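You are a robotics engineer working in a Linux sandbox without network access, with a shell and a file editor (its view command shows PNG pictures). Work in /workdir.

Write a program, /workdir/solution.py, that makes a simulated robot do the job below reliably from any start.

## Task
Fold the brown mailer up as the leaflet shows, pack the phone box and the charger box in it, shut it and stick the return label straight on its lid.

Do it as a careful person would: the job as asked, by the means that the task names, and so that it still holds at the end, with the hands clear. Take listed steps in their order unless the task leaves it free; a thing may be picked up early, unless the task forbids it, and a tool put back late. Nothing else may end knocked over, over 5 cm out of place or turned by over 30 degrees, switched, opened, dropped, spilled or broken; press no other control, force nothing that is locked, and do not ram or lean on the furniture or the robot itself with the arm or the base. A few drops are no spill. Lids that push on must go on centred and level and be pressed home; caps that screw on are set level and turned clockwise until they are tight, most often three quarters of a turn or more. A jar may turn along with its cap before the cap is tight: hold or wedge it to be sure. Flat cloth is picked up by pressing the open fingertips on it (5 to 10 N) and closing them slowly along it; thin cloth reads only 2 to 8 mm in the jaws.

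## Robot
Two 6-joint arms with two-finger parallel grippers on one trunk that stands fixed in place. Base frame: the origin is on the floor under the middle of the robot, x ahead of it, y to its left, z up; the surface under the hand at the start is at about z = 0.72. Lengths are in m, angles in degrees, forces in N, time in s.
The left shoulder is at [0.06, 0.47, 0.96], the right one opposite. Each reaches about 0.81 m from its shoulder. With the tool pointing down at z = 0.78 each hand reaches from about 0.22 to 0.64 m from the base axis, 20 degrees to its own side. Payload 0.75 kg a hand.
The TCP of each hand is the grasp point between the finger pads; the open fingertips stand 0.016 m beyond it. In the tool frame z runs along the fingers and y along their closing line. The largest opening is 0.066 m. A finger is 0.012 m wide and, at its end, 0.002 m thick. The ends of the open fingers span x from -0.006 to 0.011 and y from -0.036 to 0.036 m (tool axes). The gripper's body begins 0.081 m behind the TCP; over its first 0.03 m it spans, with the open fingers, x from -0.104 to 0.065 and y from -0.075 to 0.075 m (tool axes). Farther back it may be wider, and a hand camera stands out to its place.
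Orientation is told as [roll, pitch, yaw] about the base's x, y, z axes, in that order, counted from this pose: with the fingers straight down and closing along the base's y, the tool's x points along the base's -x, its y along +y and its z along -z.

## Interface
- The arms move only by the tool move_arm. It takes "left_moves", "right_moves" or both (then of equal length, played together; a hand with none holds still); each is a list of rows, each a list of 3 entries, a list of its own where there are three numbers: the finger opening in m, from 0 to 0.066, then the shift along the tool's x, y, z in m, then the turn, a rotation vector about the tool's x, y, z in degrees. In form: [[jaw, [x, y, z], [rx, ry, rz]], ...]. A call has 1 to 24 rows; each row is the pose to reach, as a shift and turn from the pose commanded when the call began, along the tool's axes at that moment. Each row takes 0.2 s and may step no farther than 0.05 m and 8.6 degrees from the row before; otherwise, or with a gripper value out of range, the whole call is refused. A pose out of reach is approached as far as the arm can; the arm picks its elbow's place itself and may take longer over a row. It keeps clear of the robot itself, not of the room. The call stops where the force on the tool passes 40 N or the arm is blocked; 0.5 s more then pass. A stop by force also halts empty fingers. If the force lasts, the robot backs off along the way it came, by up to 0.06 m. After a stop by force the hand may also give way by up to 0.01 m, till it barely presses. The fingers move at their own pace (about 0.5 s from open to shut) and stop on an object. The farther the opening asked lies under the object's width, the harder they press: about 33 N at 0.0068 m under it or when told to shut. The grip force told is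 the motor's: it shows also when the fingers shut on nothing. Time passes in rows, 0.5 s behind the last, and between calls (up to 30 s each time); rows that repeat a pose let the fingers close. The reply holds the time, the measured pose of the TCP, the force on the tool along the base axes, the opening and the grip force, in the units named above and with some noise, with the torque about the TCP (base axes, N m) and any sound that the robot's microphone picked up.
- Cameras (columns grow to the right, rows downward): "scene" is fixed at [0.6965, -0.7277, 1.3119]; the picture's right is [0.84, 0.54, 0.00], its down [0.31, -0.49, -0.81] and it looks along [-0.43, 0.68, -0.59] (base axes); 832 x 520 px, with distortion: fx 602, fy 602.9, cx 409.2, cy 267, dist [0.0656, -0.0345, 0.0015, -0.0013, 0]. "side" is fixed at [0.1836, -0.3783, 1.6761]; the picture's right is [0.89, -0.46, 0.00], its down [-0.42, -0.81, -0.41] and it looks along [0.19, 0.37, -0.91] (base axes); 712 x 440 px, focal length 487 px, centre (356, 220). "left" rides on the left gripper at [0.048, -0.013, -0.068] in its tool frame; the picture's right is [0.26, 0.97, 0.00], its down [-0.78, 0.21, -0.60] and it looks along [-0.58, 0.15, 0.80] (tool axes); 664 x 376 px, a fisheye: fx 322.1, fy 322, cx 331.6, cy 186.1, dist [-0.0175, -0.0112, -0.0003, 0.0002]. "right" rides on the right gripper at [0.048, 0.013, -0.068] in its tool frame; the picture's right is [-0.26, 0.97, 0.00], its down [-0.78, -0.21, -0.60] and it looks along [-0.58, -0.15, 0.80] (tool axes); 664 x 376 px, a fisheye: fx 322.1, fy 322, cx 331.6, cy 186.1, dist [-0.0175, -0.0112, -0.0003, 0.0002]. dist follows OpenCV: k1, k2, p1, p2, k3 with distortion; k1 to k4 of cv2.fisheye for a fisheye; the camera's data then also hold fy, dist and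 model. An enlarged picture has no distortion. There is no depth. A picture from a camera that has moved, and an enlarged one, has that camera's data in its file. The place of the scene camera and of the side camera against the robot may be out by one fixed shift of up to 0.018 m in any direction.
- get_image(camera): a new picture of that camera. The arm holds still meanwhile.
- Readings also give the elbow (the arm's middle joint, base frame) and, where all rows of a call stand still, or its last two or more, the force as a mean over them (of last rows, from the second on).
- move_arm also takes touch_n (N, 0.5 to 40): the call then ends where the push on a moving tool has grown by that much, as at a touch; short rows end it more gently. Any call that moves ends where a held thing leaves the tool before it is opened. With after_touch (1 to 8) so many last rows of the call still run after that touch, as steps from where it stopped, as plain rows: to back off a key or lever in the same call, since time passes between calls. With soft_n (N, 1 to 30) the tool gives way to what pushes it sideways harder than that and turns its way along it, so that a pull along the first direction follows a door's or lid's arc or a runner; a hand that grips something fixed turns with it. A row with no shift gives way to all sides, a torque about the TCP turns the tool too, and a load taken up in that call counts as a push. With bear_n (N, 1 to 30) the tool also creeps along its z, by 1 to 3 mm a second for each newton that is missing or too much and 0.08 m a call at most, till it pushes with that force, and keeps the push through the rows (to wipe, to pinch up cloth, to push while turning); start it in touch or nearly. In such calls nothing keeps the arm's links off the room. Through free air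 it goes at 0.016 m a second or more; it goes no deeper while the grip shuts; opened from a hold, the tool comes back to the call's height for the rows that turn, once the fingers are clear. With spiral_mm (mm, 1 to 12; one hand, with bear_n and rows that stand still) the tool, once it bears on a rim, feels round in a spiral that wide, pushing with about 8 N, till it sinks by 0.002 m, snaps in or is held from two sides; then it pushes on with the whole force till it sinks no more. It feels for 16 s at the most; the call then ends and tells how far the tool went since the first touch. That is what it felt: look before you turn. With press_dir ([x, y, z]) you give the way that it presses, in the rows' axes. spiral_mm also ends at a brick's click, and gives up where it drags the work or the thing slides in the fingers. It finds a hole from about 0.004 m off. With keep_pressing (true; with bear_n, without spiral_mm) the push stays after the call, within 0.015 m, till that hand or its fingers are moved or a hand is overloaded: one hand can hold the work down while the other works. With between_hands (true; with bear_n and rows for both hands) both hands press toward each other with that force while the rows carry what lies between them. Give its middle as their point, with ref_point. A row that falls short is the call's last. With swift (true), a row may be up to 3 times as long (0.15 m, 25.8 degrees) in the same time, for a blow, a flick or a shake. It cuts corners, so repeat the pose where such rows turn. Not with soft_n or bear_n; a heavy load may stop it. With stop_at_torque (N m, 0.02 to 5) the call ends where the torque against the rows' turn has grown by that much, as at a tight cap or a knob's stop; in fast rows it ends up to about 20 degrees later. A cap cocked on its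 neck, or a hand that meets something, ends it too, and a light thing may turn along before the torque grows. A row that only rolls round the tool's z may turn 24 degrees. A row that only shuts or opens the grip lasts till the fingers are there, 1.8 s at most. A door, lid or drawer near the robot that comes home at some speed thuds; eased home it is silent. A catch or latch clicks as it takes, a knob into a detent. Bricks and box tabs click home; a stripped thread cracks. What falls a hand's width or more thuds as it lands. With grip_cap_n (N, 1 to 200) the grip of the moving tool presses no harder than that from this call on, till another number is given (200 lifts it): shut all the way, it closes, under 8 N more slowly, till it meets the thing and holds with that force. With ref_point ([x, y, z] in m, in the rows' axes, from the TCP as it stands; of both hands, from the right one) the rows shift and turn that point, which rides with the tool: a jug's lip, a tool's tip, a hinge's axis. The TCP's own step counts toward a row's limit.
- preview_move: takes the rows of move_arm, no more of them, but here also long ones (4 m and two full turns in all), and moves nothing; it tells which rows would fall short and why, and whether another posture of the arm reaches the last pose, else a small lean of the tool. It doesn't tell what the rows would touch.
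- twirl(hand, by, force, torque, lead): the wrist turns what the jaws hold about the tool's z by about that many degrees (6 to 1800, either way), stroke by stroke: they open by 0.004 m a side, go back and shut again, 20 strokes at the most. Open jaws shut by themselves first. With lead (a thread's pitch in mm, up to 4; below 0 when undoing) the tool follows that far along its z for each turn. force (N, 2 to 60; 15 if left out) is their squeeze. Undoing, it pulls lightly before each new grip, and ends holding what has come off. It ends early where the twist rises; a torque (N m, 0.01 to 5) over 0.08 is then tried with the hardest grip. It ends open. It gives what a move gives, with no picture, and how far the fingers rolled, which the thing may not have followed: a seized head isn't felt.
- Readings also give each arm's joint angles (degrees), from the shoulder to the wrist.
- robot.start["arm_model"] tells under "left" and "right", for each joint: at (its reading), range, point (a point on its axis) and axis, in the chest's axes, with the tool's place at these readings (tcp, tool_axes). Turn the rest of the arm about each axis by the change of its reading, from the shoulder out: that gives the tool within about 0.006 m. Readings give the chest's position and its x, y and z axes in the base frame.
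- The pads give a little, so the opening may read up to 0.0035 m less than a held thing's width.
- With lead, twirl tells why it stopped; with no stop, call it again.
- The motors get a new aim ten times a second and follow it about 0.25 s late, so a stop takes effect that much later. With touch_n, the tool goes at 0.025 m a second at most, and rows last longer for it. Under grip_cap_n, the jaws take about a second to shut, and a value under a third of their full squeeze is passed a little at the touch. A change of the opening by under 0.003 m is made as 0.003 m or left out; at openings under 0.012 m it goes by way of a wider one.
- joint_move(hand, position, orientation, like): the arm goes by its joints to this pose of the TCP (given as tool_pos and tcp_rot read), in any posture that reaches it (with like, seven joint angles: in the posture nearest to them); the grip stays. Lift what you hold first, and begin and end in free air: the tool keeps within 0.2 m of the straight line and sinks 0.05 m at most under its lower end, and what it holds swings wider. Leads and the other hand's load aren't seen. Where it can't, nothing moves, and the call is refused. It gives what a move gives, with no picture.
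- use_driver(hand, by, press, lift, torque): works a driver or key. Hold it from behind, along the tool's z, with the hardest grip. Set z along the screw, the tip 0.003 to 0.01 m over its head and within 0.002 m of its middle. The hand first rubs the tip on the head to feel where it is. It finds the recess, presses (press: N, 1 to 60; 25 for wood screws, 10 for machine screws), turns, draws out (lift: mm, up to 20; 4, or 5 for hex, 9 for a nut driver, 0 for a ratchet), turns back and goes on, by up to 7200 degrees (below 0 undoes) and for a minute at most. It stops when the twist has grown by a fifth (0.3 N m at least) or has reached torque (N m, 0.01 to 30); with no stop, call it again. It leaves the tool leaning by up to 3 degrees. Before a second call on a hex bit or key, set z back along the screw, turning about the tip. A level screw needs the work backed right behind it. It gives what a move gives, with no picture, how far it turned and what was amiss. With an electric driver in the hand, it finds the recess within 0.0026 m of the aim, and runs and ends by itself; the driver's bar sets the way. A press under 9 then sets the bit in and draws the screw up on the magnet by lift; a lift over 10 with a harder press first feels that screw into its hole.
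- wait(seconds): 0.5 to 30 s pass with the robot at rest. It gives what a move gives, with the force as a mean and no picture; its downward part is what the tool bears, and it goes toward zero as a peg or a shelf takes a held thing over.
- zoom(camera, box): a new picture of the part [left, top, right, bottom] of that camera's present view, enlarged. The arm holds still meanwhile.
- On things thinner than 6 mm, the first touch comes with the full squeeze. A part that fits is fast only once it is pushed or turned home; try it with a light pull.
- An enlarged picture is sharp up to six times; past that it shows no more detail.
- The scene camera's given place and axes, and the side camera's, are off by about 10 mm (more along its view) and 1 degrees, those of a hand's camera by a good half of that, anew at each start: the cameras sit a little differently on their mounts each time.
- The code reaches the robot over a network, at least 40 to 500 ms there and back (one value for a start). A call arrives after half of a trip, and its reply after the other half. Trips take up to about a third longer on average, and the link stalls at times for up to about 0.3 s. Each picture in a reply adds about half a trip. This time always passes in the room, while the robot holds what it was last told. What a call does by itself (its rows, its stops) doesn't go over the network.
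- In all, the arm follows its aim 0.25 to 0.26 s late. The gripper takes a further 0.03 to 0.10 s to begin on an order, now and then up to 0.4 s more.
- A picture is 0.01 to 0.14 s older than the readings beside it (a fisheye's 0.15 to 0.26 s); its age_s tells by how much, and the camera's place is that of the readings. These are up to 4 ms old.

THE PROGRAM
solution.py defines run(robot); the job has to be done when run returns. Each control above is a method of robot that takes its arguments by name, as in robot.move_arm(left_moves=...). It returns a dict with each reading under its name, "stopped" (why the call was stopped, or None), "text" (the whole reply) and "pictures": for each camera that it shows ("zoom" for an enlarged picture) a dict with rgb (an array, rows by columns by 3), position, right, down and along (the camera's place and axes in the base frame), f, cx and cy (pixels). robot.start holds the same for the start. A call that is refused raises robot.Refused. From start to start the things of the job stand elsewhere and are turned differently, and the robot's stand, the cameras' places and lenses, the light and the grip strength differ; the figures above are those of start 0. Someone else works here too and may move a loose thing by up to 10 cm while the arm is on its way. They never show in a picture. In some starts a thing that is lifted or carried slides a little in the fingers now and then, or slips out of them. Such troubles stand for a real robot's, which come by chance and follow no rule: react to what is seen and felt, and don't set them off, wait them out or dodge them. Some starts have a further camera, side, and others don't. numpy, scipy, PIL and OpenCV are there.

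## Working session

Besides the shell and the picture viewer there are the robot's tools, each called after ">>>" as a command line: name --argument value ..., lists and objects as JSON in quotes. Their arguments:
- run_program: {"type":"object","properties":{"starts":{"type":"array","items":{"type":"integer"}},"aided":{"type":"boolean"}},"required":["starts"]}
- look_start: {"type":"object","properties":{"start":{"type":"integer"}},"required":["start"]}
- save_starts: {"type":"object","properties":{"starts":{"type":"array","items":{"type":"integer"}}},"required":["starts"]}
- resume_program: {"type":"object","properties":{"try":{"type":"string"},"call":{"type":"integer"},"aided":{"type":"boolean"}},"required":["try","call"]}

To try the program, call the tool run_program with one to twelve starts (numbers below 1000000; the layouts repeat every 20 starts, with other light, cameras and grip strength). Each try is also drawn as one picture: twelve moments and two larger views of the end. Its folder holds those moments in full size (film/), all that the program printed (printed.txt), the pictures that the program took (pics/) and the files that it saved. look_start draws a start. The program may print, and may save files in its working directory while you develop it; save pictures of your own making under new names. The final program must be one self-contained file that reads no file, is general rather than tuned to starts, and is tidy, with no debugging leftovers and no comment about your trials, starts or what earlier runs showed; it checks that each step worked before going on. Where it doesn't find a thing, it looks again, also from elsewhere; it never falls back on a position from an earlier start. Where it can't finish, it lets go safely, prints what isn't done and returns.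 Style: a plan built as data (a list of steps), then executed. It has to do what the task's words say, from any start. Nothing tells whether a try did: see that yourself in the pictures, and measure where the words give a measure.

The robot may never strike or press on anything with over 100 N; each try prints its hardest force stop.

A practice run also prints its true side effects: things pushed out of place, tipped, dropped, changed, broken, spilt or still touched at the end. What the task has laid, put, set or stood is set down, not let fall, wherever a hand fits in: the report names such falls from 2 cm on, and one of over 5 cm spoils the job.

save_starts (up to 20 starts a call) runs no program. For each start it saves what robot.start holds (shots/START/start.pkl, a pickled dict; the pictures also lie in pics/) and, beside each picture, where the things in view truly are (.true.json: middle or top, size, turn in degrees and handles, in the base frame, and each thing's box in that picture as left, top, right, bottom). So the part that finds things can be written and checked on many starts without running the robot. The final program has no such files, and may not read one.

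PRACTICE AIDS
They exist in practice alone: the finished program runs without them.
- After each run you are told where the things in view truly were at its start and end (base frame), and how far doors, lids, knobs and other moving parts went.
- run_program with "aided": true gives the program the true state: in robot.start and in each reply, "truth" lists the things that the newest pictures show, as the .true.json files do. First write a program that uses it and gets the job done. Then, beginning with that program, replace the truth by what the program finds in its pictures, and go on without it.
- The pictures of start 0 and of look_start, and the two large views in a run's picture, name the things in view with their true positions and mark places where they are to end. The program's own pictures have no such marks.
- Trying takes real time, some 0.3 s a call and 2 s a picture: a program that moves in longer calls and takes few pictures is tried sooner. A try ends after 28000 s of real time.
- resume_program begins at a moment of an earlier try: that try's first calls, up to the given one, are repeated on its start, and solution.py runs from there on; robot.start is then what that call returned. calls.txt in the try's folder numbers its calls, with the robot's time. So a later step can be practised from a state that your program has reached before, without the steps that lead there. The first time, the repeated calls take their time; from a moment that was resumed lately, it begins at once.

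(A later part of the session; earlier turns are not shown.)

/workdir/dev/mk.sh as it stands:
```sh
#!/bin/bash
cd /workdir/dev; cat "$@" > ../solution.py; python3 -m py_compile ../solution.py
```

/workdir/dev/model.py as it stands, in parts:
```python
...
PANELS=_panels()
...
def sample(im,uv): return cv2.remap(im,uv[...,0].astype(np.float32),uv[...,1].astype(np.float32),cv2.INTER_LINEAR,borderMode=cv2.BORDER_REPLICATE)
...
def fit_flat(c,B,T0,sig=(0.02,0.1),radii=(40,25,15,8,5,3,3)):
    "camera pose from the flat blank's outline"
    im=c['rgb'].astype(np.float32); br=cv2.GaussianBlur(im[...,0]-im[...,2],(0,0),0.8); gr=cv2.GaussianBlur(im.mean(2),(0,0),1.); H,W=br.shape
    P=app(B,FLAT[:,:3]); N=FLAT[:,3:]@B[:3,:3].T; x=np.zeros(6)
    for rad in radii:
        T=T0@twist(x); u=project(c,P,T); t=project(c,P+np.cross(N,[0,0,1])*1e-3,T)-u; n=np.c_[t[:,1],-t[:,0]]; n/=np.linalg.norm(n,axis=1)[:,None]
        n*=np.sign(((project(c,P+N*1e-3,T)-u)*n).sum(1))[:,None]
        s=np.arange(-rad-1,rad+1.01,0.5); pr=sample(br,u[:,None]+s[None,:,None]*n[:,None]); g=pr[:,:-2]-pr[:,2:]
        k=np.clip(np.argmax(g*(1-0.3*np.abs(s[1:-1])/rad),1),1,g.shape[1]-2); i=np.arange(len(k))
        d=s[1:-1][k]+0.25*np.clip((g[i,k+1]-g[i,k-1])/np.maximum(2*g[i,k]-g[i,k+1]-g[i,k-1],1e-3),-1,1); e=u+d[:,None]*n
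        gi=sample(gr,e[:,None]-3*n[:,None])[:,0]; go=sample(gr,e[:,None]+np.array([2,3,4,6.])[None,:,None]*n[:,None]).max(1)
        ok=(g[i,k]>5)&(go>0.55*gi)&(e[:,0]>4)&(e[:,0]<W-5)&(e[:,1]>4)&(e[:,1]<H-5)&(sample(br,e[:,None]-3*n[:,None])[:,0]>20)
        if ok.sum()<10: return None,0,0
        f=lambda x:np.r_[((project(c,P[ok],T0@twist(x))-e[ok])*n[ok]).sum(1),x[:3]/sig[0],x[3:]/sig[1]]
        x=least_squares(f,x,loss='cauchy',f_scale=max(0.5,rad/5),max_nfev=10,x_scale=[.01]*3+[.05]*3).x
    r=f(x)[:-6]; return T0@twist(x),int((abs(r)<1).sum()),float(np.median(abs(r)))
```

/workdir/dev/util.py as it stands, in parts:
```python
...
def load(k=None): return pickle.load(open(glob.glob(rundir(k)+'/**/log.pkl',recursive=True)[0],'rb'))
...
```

```bash
cd /workdir/dev; cat > base.py <<'E'
import numpy as np, cv2, pickle, time
from scipy.optimize import least_squares
np.set_printoptions(precision=4,suppress=True,linewidth=160)
R0=np.diag([-1.,1,-1]); TABLE=0.72; SIDE={'left':1,'right':-1}; UP=np.array([0,0,1.])
norm=np.linalg.norm
def unit(v): v=np.asarray(v,float); return v/norm(v)
def rot(v): return cv2.Rodrigues(np.asarray(v,float))[0]
def logr(R):
    w=np.array([R[2,1]-R[1,2],R[0,2]-R[2,0],R[1,0]-R[0,1]])/2; s=norm(w); c=(np.trace(R)-1)/2
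    if s<1e-6 and c<0: return cv2.Rodrigues(np.ascontiguousarray(R))[0].ravel()
    return w*(np.arctan2(s,c)/s if s>1e-9 else 1)
def rx(a): c,s=np.cos(a),np.sin(a); return np.array([[1,0,0],[0,c,-s],[0,s,c]])
def ry(a): c,s=np.cos(a),np.sin(a); return np.array([[c,0,s],[0,1,0],[-s,0,c]])
def rz(a): c,s=np.cos(a),np.sin(a); return np.array([[c,-s,0],[s,c,0],[0,0,1]])
rad=np.radians; deg=np.degrees
def pose(p,R=np.eye(3)):
    T=np.eye(4); T[:3,:3]=R; T[:3,3]=p; return T
def inv(T): return pose(-T[:3,:3].T@T[:3,3],T[:3,:3].T)
def app(T,P): return np.asarray(P)@T[:3,:3].T+T[:3,3]
def twist(x): return pose(x[:3],rot(x[3:6]))
def blend(A,B,t): return pose(A[:3,3]+t*(B[:3,3]-A[:3,3]),A[:3,:3]@rot(t*logr(A[:3,:3].T@B[:3,:3])))
def aim(az,tilt,roll=0):
    "tool leaning by tilt so that it points toward azimuth az; roll 0: tool -x toward az"
    return rz(rad(az))@ry(-rad(tilt))@R0@rz(rad(roll))
TIP=np.array([0.0025,0,0.016])
def at_tip(p,R,off=TIP): return pose(np.asarray(p)-R@off,R)
LIM=rad([[-175,175],[-104,70],[2,178],[-175,175],[-105,126],[-175,175]])
UPPER=np.array([0.0596,0,0.3]); FORE=0.3; HAND=0.1997
def links(g,q):
    S=np.array([0.06,0.47*g,0.96]); R1=rz(-g*q[0]); R2=R1@ry(q[1]); E=S+R2@UPPER; R3=R2@ry(q[2]); W=E+R3[:,2]*FORE
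    R4=R3@rz(-g*q[3]); R=R4@ry(q[4])@rz(-g*q[5])
    return pose(W+R[:,2]*HAND,R),np.array([S,S,E,W,W,W]),np.array([-g*UP,R1[:,1],R1[:,1],-g*R3[:,2],R4[:,1],-g*R[:,2]])
def fk(g,q): return links(g,q)[0]
def jac(g,q,p=None):
    T,P,A=links(g,q); return np.vstack([np.cross(A,(T[:3,3] if p is None else p)-P).T,A.T])
def gravity(g,q):
    T,P,A=links(g,q); pts=np.array([(P[1]+P[2])/2,(P[2]+P[4])/2,app(T,[0,0,-0.11])]); m=np.array([[1,1,1],[1,1,1],[0,1,1],[0,0,1],[0,0,1],[0,0,1]])*[0.8,0.9,0.9]
    return -9.81*(m*((pts[None,:,1]-P[:,1,None])*A[:,0,None]-(pts[None,:,0]-P[:,0,None])*A[:,1,None])).sum(1)
def ik(g,T,near):
    "joint angles nearest to `near`, and by how much the pose is out of range"
    d=T[:3,3]-T[:3,2]*HAND-[0.06,0.47*g,0.96]; a=np.arctan2(d[1],d[0]); r=np.hypot(d[0],d[1]); D=norm(d); U=norm(UPPER); b=np.arctan2(UPPER[0],UPPER[2])
    e=np.arccos(np.clip((D*D-U*U-FORE**2)/(2*U*FORE),-1,1))
    q2=np.arctan2(r,d[2])-np.arctan2(FORE*np.sin(e),U+FORE*np.cos(e))-b; q3=e+b
    M=(rz(a)@ry(q2+q3)).T@T[:3,:3]; best=None
    for s in(1,-1):
        q=np.array([-g*a,q2,q3,-g*np.arctan2(s*M[1,2],s*M[0,2]),s*np.arccos(np.clip(M[2,2],-1,1)),-g*np.arctan2(s*M[2,1],-s*M[2,0])])
        for j in(3,5): q[j]+=2*np.pi*np.round((near[j]-q[j])/(2*np.pi))
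        if best is None or norm(q-near)<norm(best-near): best=q
    return best,max(0,D-U-FORE+0.004)*10+np.maximum(0,np.maximum(LIM[:,0]-best,best-LIM[:,1])).sum()
def project(c,P,T=None):
    "pixels of base-frame points; T: camera pose (columns right, down, along)"
    if T is None: T=cam_pose(c)
    d=(np.asarray(P)-T[:3,3])@T[:3,:3]; k=c.get('dist')
    if c.get('model')=='fisheye':
        r=np.hypot(d[...,0],d[...,1])+1e-12; t=np.minimum(np.arctan2(r,d[...,2]),1.6); t2=t*t
        g=t*(1+t2*(k[0]+t2*(k[1]+t2*(k[2]+t2*k[3]))))/r; x=d[...,0]*g; y=d[...,1]*g
    else:
        z=np.maximum(d[...,2],1e-4); x=d[...,0]/z; y=d[...,1]/z
        if k is not None:
            r2=np.minimum(x*x+y*y,1.5); g=1+r2*(k[0]+r2*(k[1]+r2*k[4]))
            x,y=x*g+2*k[2]*x*y+k[3]*(r2+2*x*x),y*g+k[2]*(r2+2*y*y)+2*k[3]*x*y
    return np.stack([x*c['f']+c['cx'],y*c.get('fy',c['f'])+c['cy']],-1)
def cam_pose(c):
    u,_,v=np.linalg.svd(np.array([c['right'],c['down'],c['along']]).T); return pose(c['position'],u@v)
def read_pose(r,h):
    a=rad(r[h+'_tcp_rot']); return pose(r[h+'_tool_pos'],rz(a[2])@ry(a[1])@rx(a[0])@R0)
class Hand:
    def __init__(s,name): s.name=name; s.g=SIDE[name]; s.cal=np.zeros(21); s.q=None
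    def fix(s,q,cal=None):
        "read pose -> true pose"
        p=s.cal if cal is None else cal; dq=p[6:12].copy(); dq[[1,2,4]]+=p[12:15]*gravity(s.g,q)[[1,2,4]]
        S=pose([0.06,0.47*s.g,0.96]); return S@twist(p[15:21])@inv(S)@fk(s.g,q+dq)@inv(fk(s.g,q))
    @property
    def T(s): return s.fix(s.q)@s.read
    def to_read(s,T,near):
        q,_=ik(s.g,T,near)
        for _ in range(2): Tr=inv(s.fix(q))@T; q,bad=ik(s.g,Tr,q)
        return Tr,q,bad
class Bot:
    def __init__(s,robot):
        s.r=robot; s.log=[]; s.mlog=[]; s.h={n:Hand(n) for n in SIDE}; s.truth={}; s.now={}
        r=robot.start if 'left_tool_pos' in robot.start else robot.wait(seconds=0.5)
        s.take(r)
        for n,h in s.h.items():
            h.cmd=fk(h.g,h.q-sag(h.g,h.q)); h.qc=h.q.copy(); h.goal=h.T; h.jaw=0.066 if h.width>0.06 else h.width if h.grip<5 else 0
            if r['time']==0: h.cmd[:3,:3]=R0
    def take(s,r,tag=''):
        if 'left_tool_pos' in r:
            for n,h in s.h.items():
                h.read=read_pose(r,n); h.F=np.array(r.get(n+'_mean force',r[n+'_contact_force'])); h.width=r[n+'_gripper_width']; h.grip=r[n+'_grasp_force']
                h.q=rad(np.array(r[n+'_joint angles'])[[0,1,3,4,5,6]])
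            s.last=r
        s.now={t['name'].replace('brown mailer ',''):t for t in r.get('truth',[])}; s.truth.update(s.now)
        return r
    def move(s,left=None,right=None,step=0.03,turn=7,hold=0,**kw):
        "left/right: true pose, or list of pose | (pose,jaw)"
        ways={}
        for n,w in(('left',left),('right',right)):
            if w is None: continue
            if not isinstance(w,list): w=[w]
            j=s.h[n].jaw; out=[(s.h[n].goal,j)]
            for x in w:
                if isinstance(x,tuple): x,j=x
                out.append((out[-1][0] if x is None else x,j))
            ways[n]=out
        m=max(len(w) for w in ways.values()); rows={n:[] for n in ways}
        for w in ways.values(): w+= [w[-1]]*(m-len(w))
        for i in range(1,m):
            k=1
            for w in ways.values():
                A,B=w[i-1][0],w[i][0]
                k=max(k,norm(B[:3,3]-A[:3,3])/step,deg(norm(logr(A[:3,:3].T@B[:3,:3])))/turn)
            k=int(np.ceil(k-1e-6))
            for n,w in ways.items():
                for t in np.arange(1,k+1)/k: rows[n].append((blend(w[i-1][0],w[i][0],t),w[i-1][1]+t*(w[i][1]-w[i-1][1])))
        for n in rows:
            h=s.h[n]; q=h.qc; out=[]
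            for T,j in rows[n]+[rows[n][-1]]*hold:
                Tr,q1,bad=h.to_read(T,q)
                if bad>0: print('  out of range',n,round(bad,3),deg(q1).round())
                out.append((servo(h,q,q1),j,T,q1)); q=q1
            rows[n]=out
        N=len(next(iter(rows.values())))
        for a in range(0,N,24):
            arg={}; before={n:s.h[n].q for n in rows}
            for n in rows:
                Ci=inv(s.h[n].cmd); arg[n+'_moves']=[[float(np.clip(j,0,0.066)),(Ci@T)[:3,3].tolist(),deg(logr((Ci@T)[:3,:3])).tolist()] for T,j,_,_ in rows[n][a:a+24]]
            r=s.take(s.r.move_arm(**arg,**kw))
            for n in rows:
                h=s.h[n]; h.cmd,h.jaw,h.goal,h.qc=rows[n][a:a+24][-1]
                s.mlog.append(dict(n=n,path=[x[3] for x in rows[n][a:a+24]],cmd=h.cmd,q=h.q,read=h.read,q0=before[n],F=h.F,M=r[n+'_wrist_torque'],hold=hold,stopped=r['stopped'],t=r['time']))
            odd=[l for l in r['text'].split('\n') if not l.startswith(('left_','right_','time','chest')) and 'joints allow' not in l]
            if odd: print('  !',r['time'],odd)
            if r['stopped'] or 'bear_n' in kw or any('short' in l for l in odd):
                for n in rows: h=s.h[n]; h.cmd=fk(h.g,h.q-sag(h.g,h.q)); h.goal=h.T; h.qc=h.q
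                if r['stopped']: return r
        return r
    def pic(s,cam,box=None,tag=''):
        r=s.take(s.r.get_image(camera=cam) if box is None else s.r.zoom(camera=cam,box=[int(x) for x in box]))
        c=next(iter(r['pictures'].values()))
        s.log.append(dict(cam=cam,tag=tag,c=c,truth=r.get('truth'),**{n:dict(T=h.T,read=h.read,q=h.q,F=h.F,width=h.width,cmd=h.cmd.copy(),cal=h.cal) for n,h in s.h.items()}))
        return c
    def save(s): pickle.dump(s.log,open('log.pkl','wb')); pickle.dump(s.mlog,open('mlog.pkl','wb'))
def sag(g,q): return np.zeros(6)
def servo(h,q0,q1): return fk(h.g,q1-sag(h.g,q1))
E
cat > calib.py <<'E'
GRID=0.004; GX=np.arange(0.0,0.8,GRID); GY=np.arange(-0.6,0.6,GRID)
def overhead(c,T=None,z=TABLE,gx=GX,gy=GY):
    P=np.stack(np.broadcast_arrays(gx[:,None],gy[None,:],z),-1); u=project(c,P,T); H,W=c['rgb'].shape[:2]
    ok=(u[...,0]>2)&(u[...,0]<W-3)&(u[...,1]>2)&(u[...,1]<H-3)
    return sample(c['rgb'],u).astype(np.float32),ok
def find_blank(views):
    "rough pose of the flat blank from (camera, pose) pairs"
    E=0
    for c,T in views:
        im,ok=overhead(c,T); v=im.mean(2); ch=(im[...,0]-im[...,2])/(im[...,0]+im[...,2]+20)
        lit=ok&(v>0.55*np.percentile(v[ok],75)); E=E+np.where(ok&(ch>0.13)&(v>40),1.,np.where(lit&(ch<0.1),-1.,0))
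    E=np.float32(np.clip(E,-1,1)); E=cv2.copyMakeBorder(E,80,80,80,80,cv2.BORDER_CONSTANT,value=0); best=(-1e9,)
    for a in range(-60,61,3):
        m=np.zeros((161,161),np.uint8)
        for p in PANELS.values(): cv2.fillPoly(m,[np.int32((np.array(p[3])/1e3@rz(rad(a))[:2,:2].T/GRID+80)[:,::-1].round())],1)
        t=np.float32(2.*m-cv2.dilate(m,np.ones((13,13),np.uint8))); sc=cv2.matchTemplate(E,t,cv2.TM_CCORR)/np.abs(t).sum()
        i,j=np.unravel_index(np.argmax(sc),sc.shape)
        if sc[i,j]>best[0]: best=(sc[i,j],GX[i],GY[j],a)
    return pose([best[1],best[2],TABLE],rz(rad(best[3]))),best[0]
PRIOR=np.r_[[0.006]*3,[0.012]*3,[0.012,0.012,0.012,0.02,0.02,0.04],[0.002]*3,[0.0015]*3,[0.002]*3]
def true_cam(h,shot,cal=None):
    return h.fix(shot['q'],cal)@cam_pose(shot['c'])@twist((h.cal if cal is None else cal)[:6])
def calibrate(b,shots,B):
    "shots: dict(hand,q,c,rel = camera pose in the blank's frame)"
    def unpack(x): return pose(B[:3,3]+x[:3],rz(x[3])@B[:3,:3]),{'left':x[4:25],'right':x[25:46]}
    for s in shots: s['C']=cam_pose(s['c']); s['dep']=np.array([0,0,0.1])
    def res(x):
        Bx,cal=unpack(x); out=[]
        for s in shots:
            p=cal[s['hand']]; e=inv(Bx@s['rel'])@b.h[s['hand']].fix(s['q'],p)@s['C']@twist(p[:6])
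            out.append(np.r_[app(e,s['dep'])-s['dep'],logr(e[:3,:3])*0.15]/0.0004)
        return np.r_[np.ravel(out),x[2]/0.003,x[4:25]/PRIOR,x[25:]/PRIOR]
    x=least_squares(res,np.r_[np.zeros(4),b.h['left'].cal,b.h['right'].cal],loss='soft_l1',f_scale=2.5,x_scale=np.r_[[0.003]*4,PRIOR,PRIOR],max_nfev=15).x
    B,cal=unpack(x)
    for n in cal: b.h[n].cal=cal[n]
    return B,np.abs(res(np.r_[np.zeros(4),x[4:]])[:6*len(shots)]).reshape(-1,6).max(1)*0.4
SURVEY=[((0.29,0.05,0.90),0,0,0),((0.33,0.10,0.85),-20,-12,-40),((0.40,0.13,0.84),-70,15,-70),((0.33,0.17,0.84),-90,0,0),((0.33,0.08,0.81),-90,25,25),((0.32,0.06,0.83),-50,30,150),((0.30,0.06,0.82),-30,25,20)]
def survey(b):
    B,sc=find_blank([(c,None) for c in b.r.start['pictures'].values()]); shots=[]
    park={n:pose([0.33,0.32*g+B[1,3]*0.5,1.0],R0) for n,g in SIDE.items()}
    b.move(**park,step=0.045)
    for n,g in SIDE.items():
        h=b.h[n]
        for p,az,tilt,roll in SURVEY:
            T=at_tip([p[0],p[1]*g+B[1,3]*(0.5 if B[1,3]*g<0 else 1),p[2]],aim(az*g,tilt,roll*g))
            if ik(g,T,h.q)[1]>0: print('skip'); continue
            b.move(**{n:T},hold=2,step=0.045,turn=8); s=dict(hand=n,q=h.q,c=b.pic(n,tag='cal'))
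            C,k,r=fit_flat(s['c'],B,true_cam(h,s))
            if k>80 and r<0.5: s['rel']=inv(B)@C; shots.append(s)
            else: print('bad shot',n,k,r)
        b.move(**{n:park[n]},step=0.045,turn=8)
    B,r=calibrate(b,shots,B); print('blank',B[:3,3],deg(logr(B[:3,:3])[2]).round(2),'resid',r.round(1))
    for h in b.h.values(): h.goal=h.fix(h.qc)@fk(h.g,h.qc)
    return B
E
sed -i '/^def twist/d' model.py; sed -i 's/rad in radii/rr in radii/; s/-rad-1,rad+1.01/-rr-1,rr+1.01/; s#)/rad),1)#)/rr),1)#; s#rad/5#rr/5#' model.py
cat > a4.py <<'E'
for f in('base','model','calib'): exec(open(f+'.py').read())
import json
P=json.load(open('../poses.json'))
for s in range(20):
    st=pickle.load(open(f'../shots/{s}/start.pkl','rb')); t=time.time()
    B,sc=find_blank([(c,None) for n,c in st['pictures'].items() if n!='side'])
    q=rad(np.array(st['left_joint angles'])[[0,1,3,4,5,6]])
    print(s,round(sc,2),((B[:2,3]-P[str(s)][:2])*1e3).round(),deg(logr(B[:3,:3])[2]-P[str(s)][2]).round(),round(time.time()-t,2),(fk(1,q)[:3,3]-st['left_tool_pos']).round(4),deg(ik(1,read_pose(st,'left'),q)[0]-q).round(1))
E
python3 a4.py
```

```text
0 0.72 [ 8. -3.] -1.0 0.12 [-0.0002 -0.0001  0.0002] [-0.  -0.   0.1 -0.  -0.1 -0. ]
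1 0.77 [6. 1.] -1.0 0.12 [0.0003 0.0002 0.0002] [ 0.1  0.   0.  -0.  -0.   0. ]
2 0.59 [ 13. -29.] -2.0 0.12 [ 0.     -0.0001 -0.0005] [ 0.  -0.1  0.  -0.  -0.  -0. ]
3 0.71 [-39. -29.] 1.0 0.1 [ 0.0001 -0.0001 -0.0001] [ 0. -0.  0. -0. -0.  0.]
4 0.69 [-6.  4.] 0.0 0.1 [-0.     -0.0003  0.0002] [ 0.  -0.   0.1 -0.1 -0.1  0. ]
5 0.7 [ 41. -15.] 9.0 0.16 [0.0003 0.0001 0.0004] [ 0.1  0.   0.1 -0.1 -0.   0. ]
6 0.85 [-16.  10.] 1.0 0.15 [-0.0003 -0.0001 -0.0004] [-0. -0. -0. -0. -0. -0.]
7 0.82 [15. -3.] -2.0 0.16 [ 0.0002  0.0003 -0.0001] [ 0.1 -0.   0.  -0.  -0.   0.1]
8 0.81 [ 9. -9.] 1.0 0.15 [-0.0002  0.0003 -0.0001] [ 0.  -0.   0.  -0.1 -0.1  0. ]
9 0.87 [-18.   9.] -1.0 0.15 [ 0.0002  0.0002 -0.0002] [ 0.  -0.1  0.   0.  -0.1  0. ]
10 0.84 [ 15. -12.] -0.0 0.14 [ 0.0001 -0.0002  0.0004] [ 0.  -0.   0.1 -0.1 -0.1  0. ]
11 0.9 [ 5. -5.] -0.0 0.15 [-0.0001  0.     -0.    ] [ 0.  -0.   0.  -0.  -0.1  0.1]
12 0.8 [-20.  -7.] -1.0 0.15 [ 0.0002 -0.0001  0.0004] [ 0.1  0.   0.1 -0.1  0.   0.2]
13 0.74 [20. 10.] -0.0 0.14 [-0.0002  0.0004 -0.0001] [ 0.  -0.   0.   0.  -0.1  0. ]
14 0.81 [12. -2.] 1.0 0.15 [-0.0005  0.0003  0.0001] [ 0.   0.1 -0.1 -0.1 -0.1  0. ]
15 0.85 [20. -6.] -2.0 0.16 [-0.0002 -0.0004  0.    ] [-0.  -0.   0.1 -0.1 -0.1  0.1]
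16 0.89 [20. -1.] 0.0 0.15 [-0.0001 -0.0001 -0.0001] [-0. -0.  0. -0. -0. -0.]
17 0.81 [19. 14.] -4.0 0.16 [0.0003 0.0002 0.0004] [ 0.1 -0.   0.1 -0.1 -0.1  0.1]
18 0.76 [-2. -1.] -2.0 0.15 [0.0002 0.0002 0.0003] [ 0.1  0.   0.  -0.1 -0.1  0.1]
19 0.8 [4. 8.] 2.0 0.15 [-0.0001  0.0003  0.0002] [ 0.  -0.   0.  -0.1 -0.1  0.1]
```

```bash
cd /workdir/dev; cat > e2.py <<'E'
def run(robot):
    b=Bot(robot); B=survey(b)
    print('state',robot.wait(seconds=0.5)['time'])
    pickle.dump(dict(B=B,cal={n:h.cal for n,h in b.h.items()}),open('cal.pkl','wb'))
    for n,h in b.h.items(): print(n,(h.cal[:3]*1e3).round(1),deg(h.cal[3:15]).round(2),h.cal[15:].round(4))
    rng=np.random.default_rng(1)
    for n,g in SIDE.items():
        h=b.h[n]; home=h.goal
        for az,tilt,roll in((-60,20,0),(-90,45,90)):
            R=aim(az*g,tilt,roll*g); p0=app(B,[0,0.05*g,0.05])
            b.move(**{n:(at_tip(p0,R),0)},hold=2)
            for i in range(8):
                b.move(**{n:at_tip(p0+rng.normal(0,1,3)*[0.015,0.015,0.008],R)},hold=(0,2)[i%2],step=0.01)
            for z in(0.02,0.01,0.005,0,-0.005,-0.01,-0.015,-0.02,-0.01,0,0.01,0.02,0.04):
                b.move(**{n:at_tip(app(B,[0,0.05*g,z]),R)},hold=2,step=0.005)
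                print(n,z,(app(inv(B),app(h.T,TIP))*1e3).round(1),h.F)
                if z in(0.02,-0.02,-0.005): b.pic(n,tag=f'press {z}')
            b.move(**{n:at_tip(p0+[0,0,0.04],R)})
        b.move(**{n:home})
    b.save()
E
./mk.sh base.py model.py calib.py e2.py
```

```text
(no output)
```

>>> run_program --starts '[19]' --aided true

```text
start 19: the program ran to its end; ended at 193 s after 143 calls; force stops 1, the hardest at 40 N; side effects: none; picture: runs/007_start19/film.png
truly, at the start (base frame, m): brown mailer middle [0.336, -0.048, 0.721], turned -86.0 degrees; phone box middle [0.507, 0.196, 0.729], turned 116.0 degrees; brown mailer inside top [0.34, -0.048, 0.723], turned -86.0 degrees; charger box middle [0.275, 0.219, 0.729], turned -125.0 degrees; return label middle [0.404, -0.301, 0.795], turned -118.0 degrees; brown mailer right outer wall middle [0.345, -0.176, 0.721], turned to -0.0 degrees (shut 90.0, open 0.0); brown mailer right front ear middle [0.26, -0.173, 0.721], turned to -0.0 degrees (shut 90.0, open 0.0); brown mailer right wall top middle [0.347, -0.209, 0.721], turned to 0.0 degrees (shut 90.0, open 0.0); brown mailer front wall middle [0.251, -0.054, 0.721], turned to 0.0 degrees (shut 90.0, open 0.0); brown mailer right back ear middle [0.429, -0.162, 0.721], turned to 0.0 degrees (shut 90.0, open 0.0); brown mailer back wall middle [0.422, -0.043, 0.721], turned to -0.0 degrees (shut 90.0, open 0.0); brown mailer left wall top middle [0.326, 0.112, 0.721], turned to 0.0 degrees (shut 90.0, open 0.0); brown mailer left outer wall middle [0.328, 0.08, 0.721], turned to -0.0 degrees (shut 90.0, open 0.0); brown mailer left inner wall middle [0.324, 0.145, 0.721], turned to 0.0 degrees (shut 90.0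, open 0.0); brown mailer right inner wall middle [0.349, -0.241, 0.721], turned to 0.0 degrees (shut 90.0, open 0.0); brown mailer left back ear middle [0.413, 0.077, 0.721], turned to 0.0 degrees (shut 90.0, open 0.0)
truly, at the end (base frame, m): brown mailer middle [0.343, -0.049, 0.721], turned -86.0 degrees; phone box middle [0.507, 0.196, 0.729], turned 116.0 degrees; brown mailer inside top [0.347, -0.049, 0.723], turned -86.0 degrees; charger box middle [0.275, 0.219, 0.729], turned -125.0 degrees; return label middle [0.404, -0.301, 0.795], turned -118.0 degrees; label feeder middle [0.442, -0.321, 0.757], turned -118.0 degrees; brown mailer right inner wall middle [0.355, -0.242, 0.722], turned to -0.0 degrees (shut 90.0, open 0.0); silver charging socket middle [0.305, -0.455, 0.722], turned -90.0 degrees; brown mailer right wall top middle [0.353, -0.21, 0.722], turned to -0.0 degrees (shut 90.0, open 0.0); white display middle [0.375, -0.48, 0.722], turned -90.0 degrees; blue battery cover middle [0.225, -0.46, 0.724], turned -90.0 degrees; brown mailer right outer wall middle [0.351, -0.177, 0.722], turned to 0.1 degrees (shut 90.0, open 0.0); brown mailer left inner wall middle [0.33, 0.144, 0.722], turned to -0.0 degrees (shut 90.0, open 0.0); red earpiece middle [0.305, -0.505, 0.722], turned -90.0 degrees; brown mailer right front ear middle [0.266, -0.174, 0.722], turned to 0.0 degrees (shut 90.0, open 0.0); grey keypad middle [0.455, -0.48, 0.723], turned -90.0 degrees
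truly, parts that move: brown mailer right outer wall turns from 90 (shut) to 0 (open) degrees: -0 at the start, -0 to 0.5 on the way, 0.1 at the end; brown mailer right front ear turns from 90 (shut) to 0 (open) degrees: -0 at the start, -0 to -0 on the way, 0 at the end; brown mailer right wall top turns from 90 (shut) to 0 (open) degrees: 0 at the start, 0 to 0 on the way, -0 at the end; brown mailer front wall turns from 90 (shut) to 0 (open) degrees: 0 at the start, 0 to 0.3 on the way, 0.3 at the end; brown mailer right back ear turns from 90 (shut) to 0 (open) degrees: 0 at the start, 0 to 0 on the way, 0 at the end; brown mailer back wall turns from 90 (shut) to 0 (open) degrees: -0 at the start, -0 to -0 on the way, -0 at the end; brown mailer left wall top turns from 90 (shut) to 0 (open) degrees: 0 at the start, 0 to 0 on the way, -0 at the end; brown mailer left outer wall turns from 90 (shut) to 0 (open) degrees: -0 at the start, -0 to 0.2 on the way, 0 at the end
n: row 1 (row 1: joint 6 at its end (1 is at the shoulder); short by 0.004 m and 2.0 degrees)', 'stops so far: 1, the hardest at 40 N']
right 0.01 [  7.2 -39.   61.8] [-2.2 -1.8  1.9]
  out of range right 0.144 [  43.   29.  116.   78.   24. -183.]
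  out of range right 0.269 [  43.   29.  117.   82.   25. -190.]
  out of range right 0.387 [  42.   30.  117.   85.   26. -197.]
  out of range right 0.497 [  42.   31.  117.   88.   27. -203.]
  out of range right 0.601 [  41.   32.  118.   91.   28. -209.]
  out of range right 0.698 [  41.   33.  118.   93.   29. -215.]
  out of range right 0.788 [  40.   34.  118.   95.   31. -220.]
  out of range right 0.873 [  40.   35.  118.   96.   32. -225.]
  out of range right 0.953 [  39.   36.  118.   97.   33. -230.]
  out of range right 1.029 [  38.   37.  118.   98.   35. -234.]
  out of range right 1.029 [  38.   37.  118.   98.   35. -234.]
  out of range right 1.029 [  38.   37.  118.   98.   35. -234.]
  ! 185.6 ['right hand out of reach, approached as far as the arm can: row 1 (row 1: joint 6 at its end (1 is at the shoulder); short by 0.005 m and 2.0 degrees)', 'stops so far: 1, the hardest at 40 N']
right 0.02 [  7.9 -39.   61.3] [-1.4 -2.5  2.3]
  out of range right 0.2 [  43.   29.  116.   78.   25. -186.]
  out of range right 0.38 [  42.   30.  117.   83.   26. -197.]
  out of range right 0.542 [  41.   30.  118.   87.   28. -206.]
  out of range right 0.689 [  40.   31.  118.   90.   30. -214.]
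  out of range right 0.822 [  39.   32.  119.   92.   32. -222.]
  out of range right 0.943 [  38.   33.  119.   94.   34. -229.]
  out of range right 0.943 [  38.   33.  119.   94.   34. -229.]
  out of range right 0.943 [  38.   33.  119.   94.   34. -229.]
  ! 186.8 ['right hand out of reach, approached as far as the arm can: row 1 (row 1: joint 6 at its end (1 is at the shoulder); short by 0.006 m and 4.0 degrees)', 'stops so far: 1, the hardest at 40 N']
right 0.04 [  7.1 -38.4  61. ] [-2.6 -1.4  2.1]
  out of range right 0.221 [  42.   27.  117.   77.   26. -188.]
  out of range right 0.402 [  41.   26.  118.   80.   29. -198.]
  out of range right 0.562 [  40.   26.  119.   82.   31. -207.]
  out of range right 0.703 [  38.   25.  119.   82.   34. -215.]
  ! 187.7 ['right hand out of reach, approached as far as the arm can: row 1 (row 1: joint 6 at its end (1 is at the shoulder); short by 0.006 m and 6.0 degrees)', 'stops so far: 1, the hardest at 40 N']
  ! 193.1 ['stops so far: 1, the hardest at 40 N']
```

```bash
cd /workdir/dev; grep -v "out of r" ../runs/007*/printed.txt | cut -c1-220 | head -64; grep -n wait ../runs/007*/calls.txt; ls ../runs/007*
```

```text
blank [ 0.3388 -0.0496  0.7222] 3.64 resid [0.5 0.4 0.4 0.5 0.4 0.4 0.5 0.2 0.4 0.5 0.4 0.6 0.3 0.3]
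state 56.4
left [ 1.4  2.5 14.3] [ 0.18  0.34 -0.08 -0.21 -0.46 -0.27  1.05 -0.68  3.06  0.03  0.06 -0.02] [-0.0001 -0.0009  0.0001 -0.001   0.0011  0.0001]
right [-3.2 -1.1  6.8] [ 0.3  -0.49 -0.19 -0.54 -0.64  0.11  1.42  0.01  0.64  0.04  0.06  0.  ] [ 0.0001  0.0009 -0.0007 -0.0009 -0.0027 -0.0002]
left 0.02 [-0.8 58.6 20. ] [-2.17  4.81  1.86]
left 0.01 [-0.8 58.2 10.1] [-1.76  4.56  2.1 ]
left 0.005 [-1.4 57.6  5.8] [-1.71  4.25  2.48]
left 0 [-0.9 56.5  3.8] [-3.25  5.58  5.8 ]
left -0.005 [ 0.3 54.5  3.6] [-3.43  7.16  9.97]
left -0.01 [ 2.  51.1  3.7] [-4.66  8.18 15.06]
left -0.015 [ 3.4 48.8  3.5] [-4.51  9.27 18.87]
left -0.02 [ 4.2 46.9  3.5] [-5.45  9.74 22.44]
left -0.01 [ 4.  46.9  3.6] [ 2.09 -1.51 10.11]
left 0 [ 2.3 49.8  3.9] [ 2.96 -4.72  3.12]
left 0.01 [-0.6 55.3  3.7] [ 3.39 -5.41 -1.92]
left 0.02 [-2.6 58.4 10.8] [ 3.19 -5.04 -3.4 ]
left 0.04 [-3.8 59.8 27. ] [ 0.72 -1.74 -3.07]
left 0.02 [ 1.2 39.2 60.9] [-3.4  3.8  1.1]
left 0.01 [ 0.5 38.3 59.6] [-3.2  3.9  1.4]
left 0.005 [ 0.4 38.1 58.4] [-1.9  3.   1.5]
left 0 [ 1.9 36.6 55. ] [-4.1  4.3  1.9]
left -0.005 [ 1.7 36.5 52.7] [-2.8  3.3  2.7]
left -0.01 [ 3.2 35.3 50.1] [-3.3  3.2  2.5]
left -0.015 [ 2.5 33.1 48.2] [-2.2  2.3  2.6]
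left -0.02 [ 3.4 33.2 43.8] [-3.5  4.   1.9]
left -0.01 [ 2.9 32.8 42.3] [-3.   3.7  2. ]
left 0 [ 2.8 32.8 41.9] [-2.7  4.   3. ]
left 0.01 [ 2.5 32.2 40.9] [-3.2  3.5  1.7]
left 0.02 [ 2.8 31.8 40.8] [-2.4  2.4  2.6]
left 0.04 [ 2.8 31.6 41.4] [-3.8  4.5  1.6]
right 0.02 [ -3.3 -49.5  25.8] [0.2  1.13 2.03]
right 0.01 [ -3.7 -50.4  15.3] [0.12 0.61 1.95]
right 0.005 [ -3.3 -50.3  10. ] [0.06 0.82 2.14]
right 0 [ -4.  -51.7   4.6] [-1.5  -1.45  4.14]
right -0.005 [ -2.7 -50.    4.7] [-3.3  -4.03 11.56]
right -0.01 [ -2.  -49.3   4.5] [-6.68 -8.53 20.95]
right -0.015 [  1.1 -46.1   4.4] [ -8.27 -10.57  27.6 ]
  ! 153.2 ['stops so far: 1, the hardest at 40 N', 'stopped in row 2 (right hand): the force on the tool passed its limit at 40 N (the readings are from after the stop); the commanded pose is now the measured one']
right -0.02 [  1.8 -45.    4.9] [0.3 0.8 0.6]
  ! 155.4 ['stops so far: 1, the hardest at 40 N']
right -0.01 [  3.2 -43.4   4.6] [-5.57 -5.96 19.29]
  ! 156.9 ['stops so far: 1, the hardest at 40 N']
right 0 [  2.8 -43.9   4.8] [0.66 1.77 4.3 ]
  ! 158.4 ['stops so far: 1, the hardest at 40 N']
right 0.01 [ -2.1 -49.9   4.8] [ 2.31  3.53 -2.79]
  ! 159.9 ['stops so far: 1, the hardest at 40 N']
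right 0.02 [ -2.  -50.4  13.7] [ 2.41  2.86 -3.22]
  ! 162.2 ['stops so far: 1, the hardest at 40 N']
right 0.04 [ -2.3 -50.2  33.8] [ 2.88  3.35 -2.82]
  ! 163.3 ['stops so far: 1, the hardest at 40 N']
right 0.02 [  4.4 -44.5  69.7] [-3.6 -2.3  1.8]
right 0.01 [  4.7 -44.9  69.3] [-3.3 -2.4  1.3]
right 0.005 [  4.  -43.1  68.6] [-2.2 -2.7  1.4]
right 0 [  4.5 -43.6  67.6] [-2.6 -3.2  1.6]
right -0.005 [  4.3 -41.7  66.6] [-3.6 -2.   2.3]
right -0.01 [  5.1 -41.3  65.5] [-2.2 -2.   1.7]
right -0.015 [  5.5 -41.4  64.5] [-2.1 -2.4  1.4]
right -0.02 [  6.2 -41.2  63.2] [-3.  -1.8  2.4]
right -0.01 [  6.8 -41.4  63.3] [-3.4 -2.2  1.3]
right 0 [  6.5 -40.6  61.8] [-3.1 -2.2  2.5]
right 0.01 [  7.2 -39.   61.8] [-2.2 -1.8  1.9]
right 0.02 [  7.9 -39.   61.3] [-1.4 -2.5  2.3]
right 0.04 [  7.1 -38.4  61. ] [-2.6 -1.4  2.1]
  ! 193.1 ['stops so far: 1, the hardest at 40 N']
32:32 56.4 s wait
cal.pkl
calls.txt
film
film.png
log.pkl
mlog.pkl
pics
printed.txt
solution.py
```

```bash
cd /workdir/dev; cat > a5.py <<'E'
exec(open('base.py').read())
M=pickle.load(open('../runs/007_start19/mlog.pkl','rb'))
for n,g in SIDE.items():
    print(n); k=0
    for m in M:
        if m['n']!=n: continue
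        qc,bad=ik(g,m['cmd'],m['q']); k+=1
        if k>33: break
        q,_=ik(g,m['read'],m['q']); tau=jac(g,q).T@np.r_[m['F'],m['M']]
        print(m['hold'],'err',deg(q-qc).round(2),'mv',deg(m['q']-m['q0']).round(1),'tau',tau.round(2),'G',gravity(g,q)[[1,2]].round(1))
    break
E
python3 a5.py | sed 's/  */ /g'
```

```text
left
0 err [ 0.08 0.62 -1.51 0.11 2. -0.15] mv [-20.2 -25.4 40. 0.1 -14.7 -20.1] tau [-0.4 -0.19 -1.67 -0.18 -0.96 0.07] G [4.5 3.9]
2 err [ 0.24 0.01 0.44 -0.03 0.66 -0.36] mv [ 30.1 36.8 -34.4 -0.1 -2.4 29.6] tau [-0.02 0.59 1.77 -0.02 1.13 -0.02] G [8.3 3.8]
2 err [-0.14 -0.01 0.33 -0.4 0.7 -0.43] mv [-10.4 6.3 -0.3 6.1 4.1 8.3] tau [ 0.17 0.32 1.21 -0.09 0.8 -0.08] G [8.5 3.6]
2 err [ 0.15 1.17 -0.72 -0.66 1.52 0.81] mv [ -8.3 -9.6 20.7 2.4 -33.5 -31.2] tau [-0.01 0.1 -1.71 0.11 -1.11 0.04] G [7.7 3.6]
2 err [-0.21 1.14 -1.09 -0.05 1.73 0.33] mv [ 6.1 -4.9 6.2 -8.6 11.6 -78.5] tau [-0.05 0.03 -1.57 0.11 -1.12 0.1 ] G [7. 3.3]
2 err [ 0.33 -0.75 -0.3 -1.28 1.26 1.32] mv [ 0.5 3.3 3.4 28.1 -24.5 -46.2] tau [ 0.25 -0.99 -0.78 0.19 -0.11 0.05] G [7.4 3.3]
2 err [-0.1 0.6 -0.33 0.73 1.48 -0.87] mv [ 11.1 -3.2 5.8 -44.2 -13.6 -39. ] tau [-0.07 0.55 -1.19 -0.04 -0.59 0.03] G [7.1 3.3]
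2 err [-0.2 -0.57 0.42 1.11 1.06 -1.71] mv [ 5.6 2.3 -5.5 -9.7 13.9 160.6] tau [-0.33 0.15 1.48 -0.04 0.81 -0.11] G [7.3 3.4]
0 err [ 0.52 0.41 -0.17 -0.36 1.64 0.18] mv [-34.3 -31.3 5.5 25.6 44. -3.4] tau [-0.06 0.71 0.73 -0. 0.04 0.04] G [4.5 3.8]
2 err [-0.15 -0.39 1.01 -0.17 1.17 0.04] mv [ 27. 44.7 -18.4 -1. -44.9 -36. ] tau [-0.05 0.07 1.42 -0.03 0.89 -0. ] G [8.4 3.4]
0 err [ 0.23 1. 0.05 -0.16 1.43 0.09] mv [-0.9 -0.1 1.3 0.8 -0.5 -1.9] tau [ 0.14 -0.07 -2.1 0.03 -1.24 0.02] G [8.3 3.3]
2 err [-0.15 0.59 0.35 0.01 1.25 -0.38] mv [ 2.2 -2.5 4.3 -1.5 -2.1 3.4] tau [-0.17 0.53 -1.23 -0.06 -0.82 -0.02] G [8.1 3.2]
0 err [ 0.22 -0.73 1.01 -0.23 1.01 -0.01] mv [-0.6 0.2 -2.3 0.4 1.2 -1. ] tau [0.69 0.29 1.6 0.18 0.84 0.03] G [8.2 3.3]
2 err [ 0.19 -0.53 0.68 -0.11 1.24 -0.06] mv [-0.8 2.1 -4.3 0.6 2.3 -1.2] tau [0.26 0.08 1.57 0.06 0.9 0.01] G [8.4 3.4]
0 err [-0.18 -0.37 -0.37 0.13 1.54 -0.59] mv [ 1.4 0.3 0.6 -0.9 -1.5 2. ] tau [-0.2 -0.94 -0.59 -0.06 -0.1 -0.04] G [8.4 3.4]
2 err [ 0.42 -0.46 0.34 -0.22 1.41 0.15] mv [-1.7 0.9 -1.6 1.1 1.3 -2.5] tau [0.38 0.05 1.51 0.07 0.88 0.01] G [8.5 3.4]
0 err [-0.15 0.83 -0.17 0.11 1.55 -0.49] mv [ 1.9 0. 1.5 -1.2 -0.6 2.9] tau [-0.04 0.08 -1.68 -0.03 -1. -0.01] G [8.4 3.3]
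2 err [ 0.44 0.81 -0.21 -0.3 1.57 0.34] mv [-1.6 -3.4 4.7 1. -1.4 -2.5] tau [ 0.22 0.38 -1.52 0.08 -0.97 0.05] G [8.1 3.3]
2 err [-0.34 -0.63 0.86 0.03 1.26 -0.54] mv [-0.1 6. -4.4 -0.2 -2.1 0.3] tau [-0.29 0.16 1.58 -0.05 0.96 -0.02] G [8.5 3.2]
2 err [-0.32 -0.58 0.74 -0.02 1.32 -0.48] mv [ 0.1 1.3 -0.3 0. -1.2 0.1] tau [-0.43 -0.02 1.36 -0.08 0.85 -0.01] G [8.5 3.2]
2 err [-0.22 -0.63 0.68 -0.09 1.44 -0.31] mv [ 0.1 0.5 0. -0.1 -0.5 0.1] tau [-0.37 -0.28 1.14 -0.06 0.76 0. ] G [8.5 3.1]
2 err [-0.17 -0.93 0.59 -0.31 1.62 -0.06] mv [ 0. 0.4 -0.2 0. -0.4 0.1] tau [-0.05 -1.55 1.03 0.05 0.97 0.03] G [8.6 3.1]
2 err [-0.2 -1.37 0.44 -0.24 1.81 -0.14] mv [ 0. 0.2 -0.3 -0.1 -0.3 0. ] tau [-0.34 -3.41 0.47 -0.09 1.04 -0.04] G [8.6 3.1]
2 err [-0.17 -1.73 0.05 -0.38 1.95 0.04] mv [ 0. 0.4 -0.6 0. -0.4 0.1] tau [-0.1 -5.81 -0.38 -0.01 1. 0.01] G [8.6 3.2]
2 err [-0.22 -2.23 0.11 -0.18 1.69 -0.26] mv [ 0. 0.1 0. 0. -0.7 0. ] tau [-0.41 -7.64 -1.1 -0.12 0.94 -0.05] G [8.6 3.2]
2 err [-0.18 -2.78 0.18 -0.35 1.67 -0.05] mv [ 0. 0.1 -0.1 -0.1 -0.6 0. ] tau [-0.12 -9.41 -1.81 -0.1 0.83 -0.06] G [8.7 3.2]
2 err [-0.17 -1.46 -0.1 -0.36 0.62 -0.03] mv [0. 0. 0. 0. 0. 0.] tau [-0.55 -5.96 -3.79 -0.13 -1.09 -0.01] G [8.7 3.2]
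2 err [-0.15 -0.31 -0.36 -0.29 0.74 -0.12] mv [ 0. -0.2 0.1 0. 1.2 0. ] tau [-0.07 -3.02 -3.18 -0.02 -1.36 0. ] G [8.6 3.2]
2 err [-0.13 0.63 -0.17 -0.34 1.02 -0.01] mv [ 0. -0.3 0.2 0.1 1.5 0. ] tau [-0.01 -0.46 -2.04 -0.08 -1.16 -0.07] G [8.6 3.2]
2 err [-0.13 0.68 0.28 -0.19 1.12 -0.17] mv [ 0.1 -1.3 0.6 0. 1.1 0. ] tau [-0.05 0.48 -1.43 -0.08 -0.98 -0.05] G [8.5 3.2]
2 err [-0.1 1.08 0.24 -0.08 1.38 -0.18] mv [ 0. -2. 0.1 0.1 2.6 0. ] tau [ 0.15 1.21 0.12 -0.01 -0.22 -0.02] G [8.5 3.3]
0 err [-0.08 1.3 0.18 0.02 1.33 -0.22] mv [ 0. -5.3 -1.1 0.1 6.6 0. ] tau [0.14 1.28 0.93 0.06 0.22 0.03] G [8.4 3.5]
2 err [ 4.01 -4.13 1.64 -6.66 -10.2 36.28] mv [ -6.2 -1.7 17.4 80.7 -22.2 -171.6] tau [ 0.85 -0.09 0.65 -0.08 0.38 -0.02] G [7.7 3. ]
```

```bash
cd /workdir/dev; cat > a5.py <<'E'
exec(open('base.py').read())
M=pickle.load(open('../runs/007_start19/mlog.pkl','rb'))
for n,g in SIDE.items():
    ms=[m for m in M if m['n']==n][:21]
    def res(x,show=False):
        out=[]
        for m in ms:
            q,_=ik(g,m['read'],m['q']); qc,_=ik(g,twist(x[:6])@m['cmd'],q); P=[m['q0']]+m['path']; 
            # play operator along the path
            G=gravity(g,q); s=np.zeros(6); s[[1,2,4]]=x[12:15]*G[[1,2,4]]; off=qc-P[-1]+s; d=np.abs(x[6:12])
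            y=m['q0'].copy()
            for p in P[1:]: y=np.clip(y,p+off-d,p+off+d)
            out.append(deg(q-y))
        return np.r_[np.ravel(out),x[:6]*2]
    for free in(0,1):
        mask=np.ones(15); mask[3:6]=free
        x=least_squares(lambda x:res(x*mask),np.r_[np.zeros(6),rad([.2,.7,.5,.5,.3,.5]),0,0,0],loss='soft_l1',f_scale=0.2,x_scale=0.01).x
        r=res(x*mask)[:-6].reshape(-1,6); print(n,'E',(x[:3]*1e3).round(1),deg(x[3:6]).round(2),'delta',deg(x[6:12]).round(2),'sag',deg(x[12:]).round(3),'rms',r.std(0).round(2))
    print(r.round(1).T)
E
python3 a5.py | sed 's/  */ /g'
```

```text
left E [-0.1 0.6 8.9] [-0.83 -0.47 -0.94] delta [0.21 0.68 0.52 0.16 0.14 0.31] sag [0.156 0.081 0.894] rms [0.17 0.19 0.26 0.18 0.23 0.16]
left E [1.2 2.7 7.8] [ 0.08 -0.11 -0.23] delta [0.21 0.68 0.52 0.13 0.12 0.33] sag [0.146 0.099 1.053] rms [0.17 0.2 0.25 0.17 0.22 0.15]
[[-0.2 0.4 -0.4 -0.1 -0. 0.1 0.1 -0.1 0.3 0. -0. 0. -0. -0.1 -0. 0.2 0. 0.2 -0.1 -0.1 -0. ]
 [-0.4 -0. 0.1 0.2 0.3 -0.1 0. 0.1 -0.6 0.1 0.2 -0.2 -0.2 -0.1 0.1 0. -0. 0. -0.1 -0. -0.1]
 [ 0. 0.3 0. -0. -0.4 -0. 0.1 -0.3 0.3 0.1 0.2 0.5 0.1 -0.2 -0.2 -0.5 -0. 0. -0.2 -0.2 -0. ]
 [ 0.2 -0. -0.1 -0.2 -0. -0.1 -0.4 0.6 -0.1 0.1 0.1 -0. -0. 0.1 0.1 0. 0.1 -0.1 -0. 0. -0. ]
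 [ 0.3 -0.5 -0.2 -0.1 0.5 -0.2 -0.2 -0.1 0.1 -0.2 0. -0.2 -0.2 0.1 0.1 0.3 0.2 0.1 -0.1 0. 0.2]
 [-0.3 0.1 -0.1 0.3 0.1 0. 0.1 -0.3 0. -0.1 -0.1 0.1 -0.2 -0.2 -0.1 -0. 0. 0.2 -0.1 0. 0.1]]
right E [ 2.8 -0.5 7.6] [-5.16 -3.04 -1.13] delta [ 0.25 0.66 0.4 0.12 -0.13 0.28] sag [ 0.104 0.187 -0.269] rms [0.12 0.17 0.24 0.18 0.24 0.23]
right E [1.2 3.7 9.9] [ 0.26 -0.08 0.37] delta [0.29 0.66 0.4 0.18 0.14 0.33] sag [ 0.139 0.214 -0.553] rms [0.09 0.17 0.24 0.19 0.25 0.21]
[[-0. 0.1 -0.1 -0. -0.1 0.2 -0. 0. 0.1 0.2 0. -0.2 0.1 -0.1 -0. -0.1 -0. -0. -0. -0. 0. ]
 [ 0.1 0. -0. -0.3 0.3 0. 0.1 -0. -0.4 0.4 0.2 0. -0. -0. -0.1 0. -0.1 -0. -0.1 -0.1 -0. ]
 [-0. 0.1 -0.2 0.1 -0. -0. -0.1 0.1 -0.1 -0.7 -0.4 -0.1 0.1 -0.2 0.4 0.1 0.2 0.1 0.3 0.1 0. ]
 [-0.1 0. -0.1 0. 0.1 -0.2 -0.6 0.1 0.1 -0.2 -0.2 0. 0.1 0.2 0.2 0. 0. 0.2 0. -0.2 0. ]
 [-0.6 -0.1 0.1 -0.1 -0.3 0.1 0. -0.1 0. 0.4 0.5 0.2 -0.1 0.3 -0.2 -0.1 0. 0.2 -0.2 -0.2 -0.4]
 [ 0. -0. 0.3 0. -0.3 0.4 -0. -0.1 -0. 0.4 0.5 0.1 -0.1 -0. -0.1 -0.1 -0.1 -0.2 -0. 0.3 -0.1]]
```

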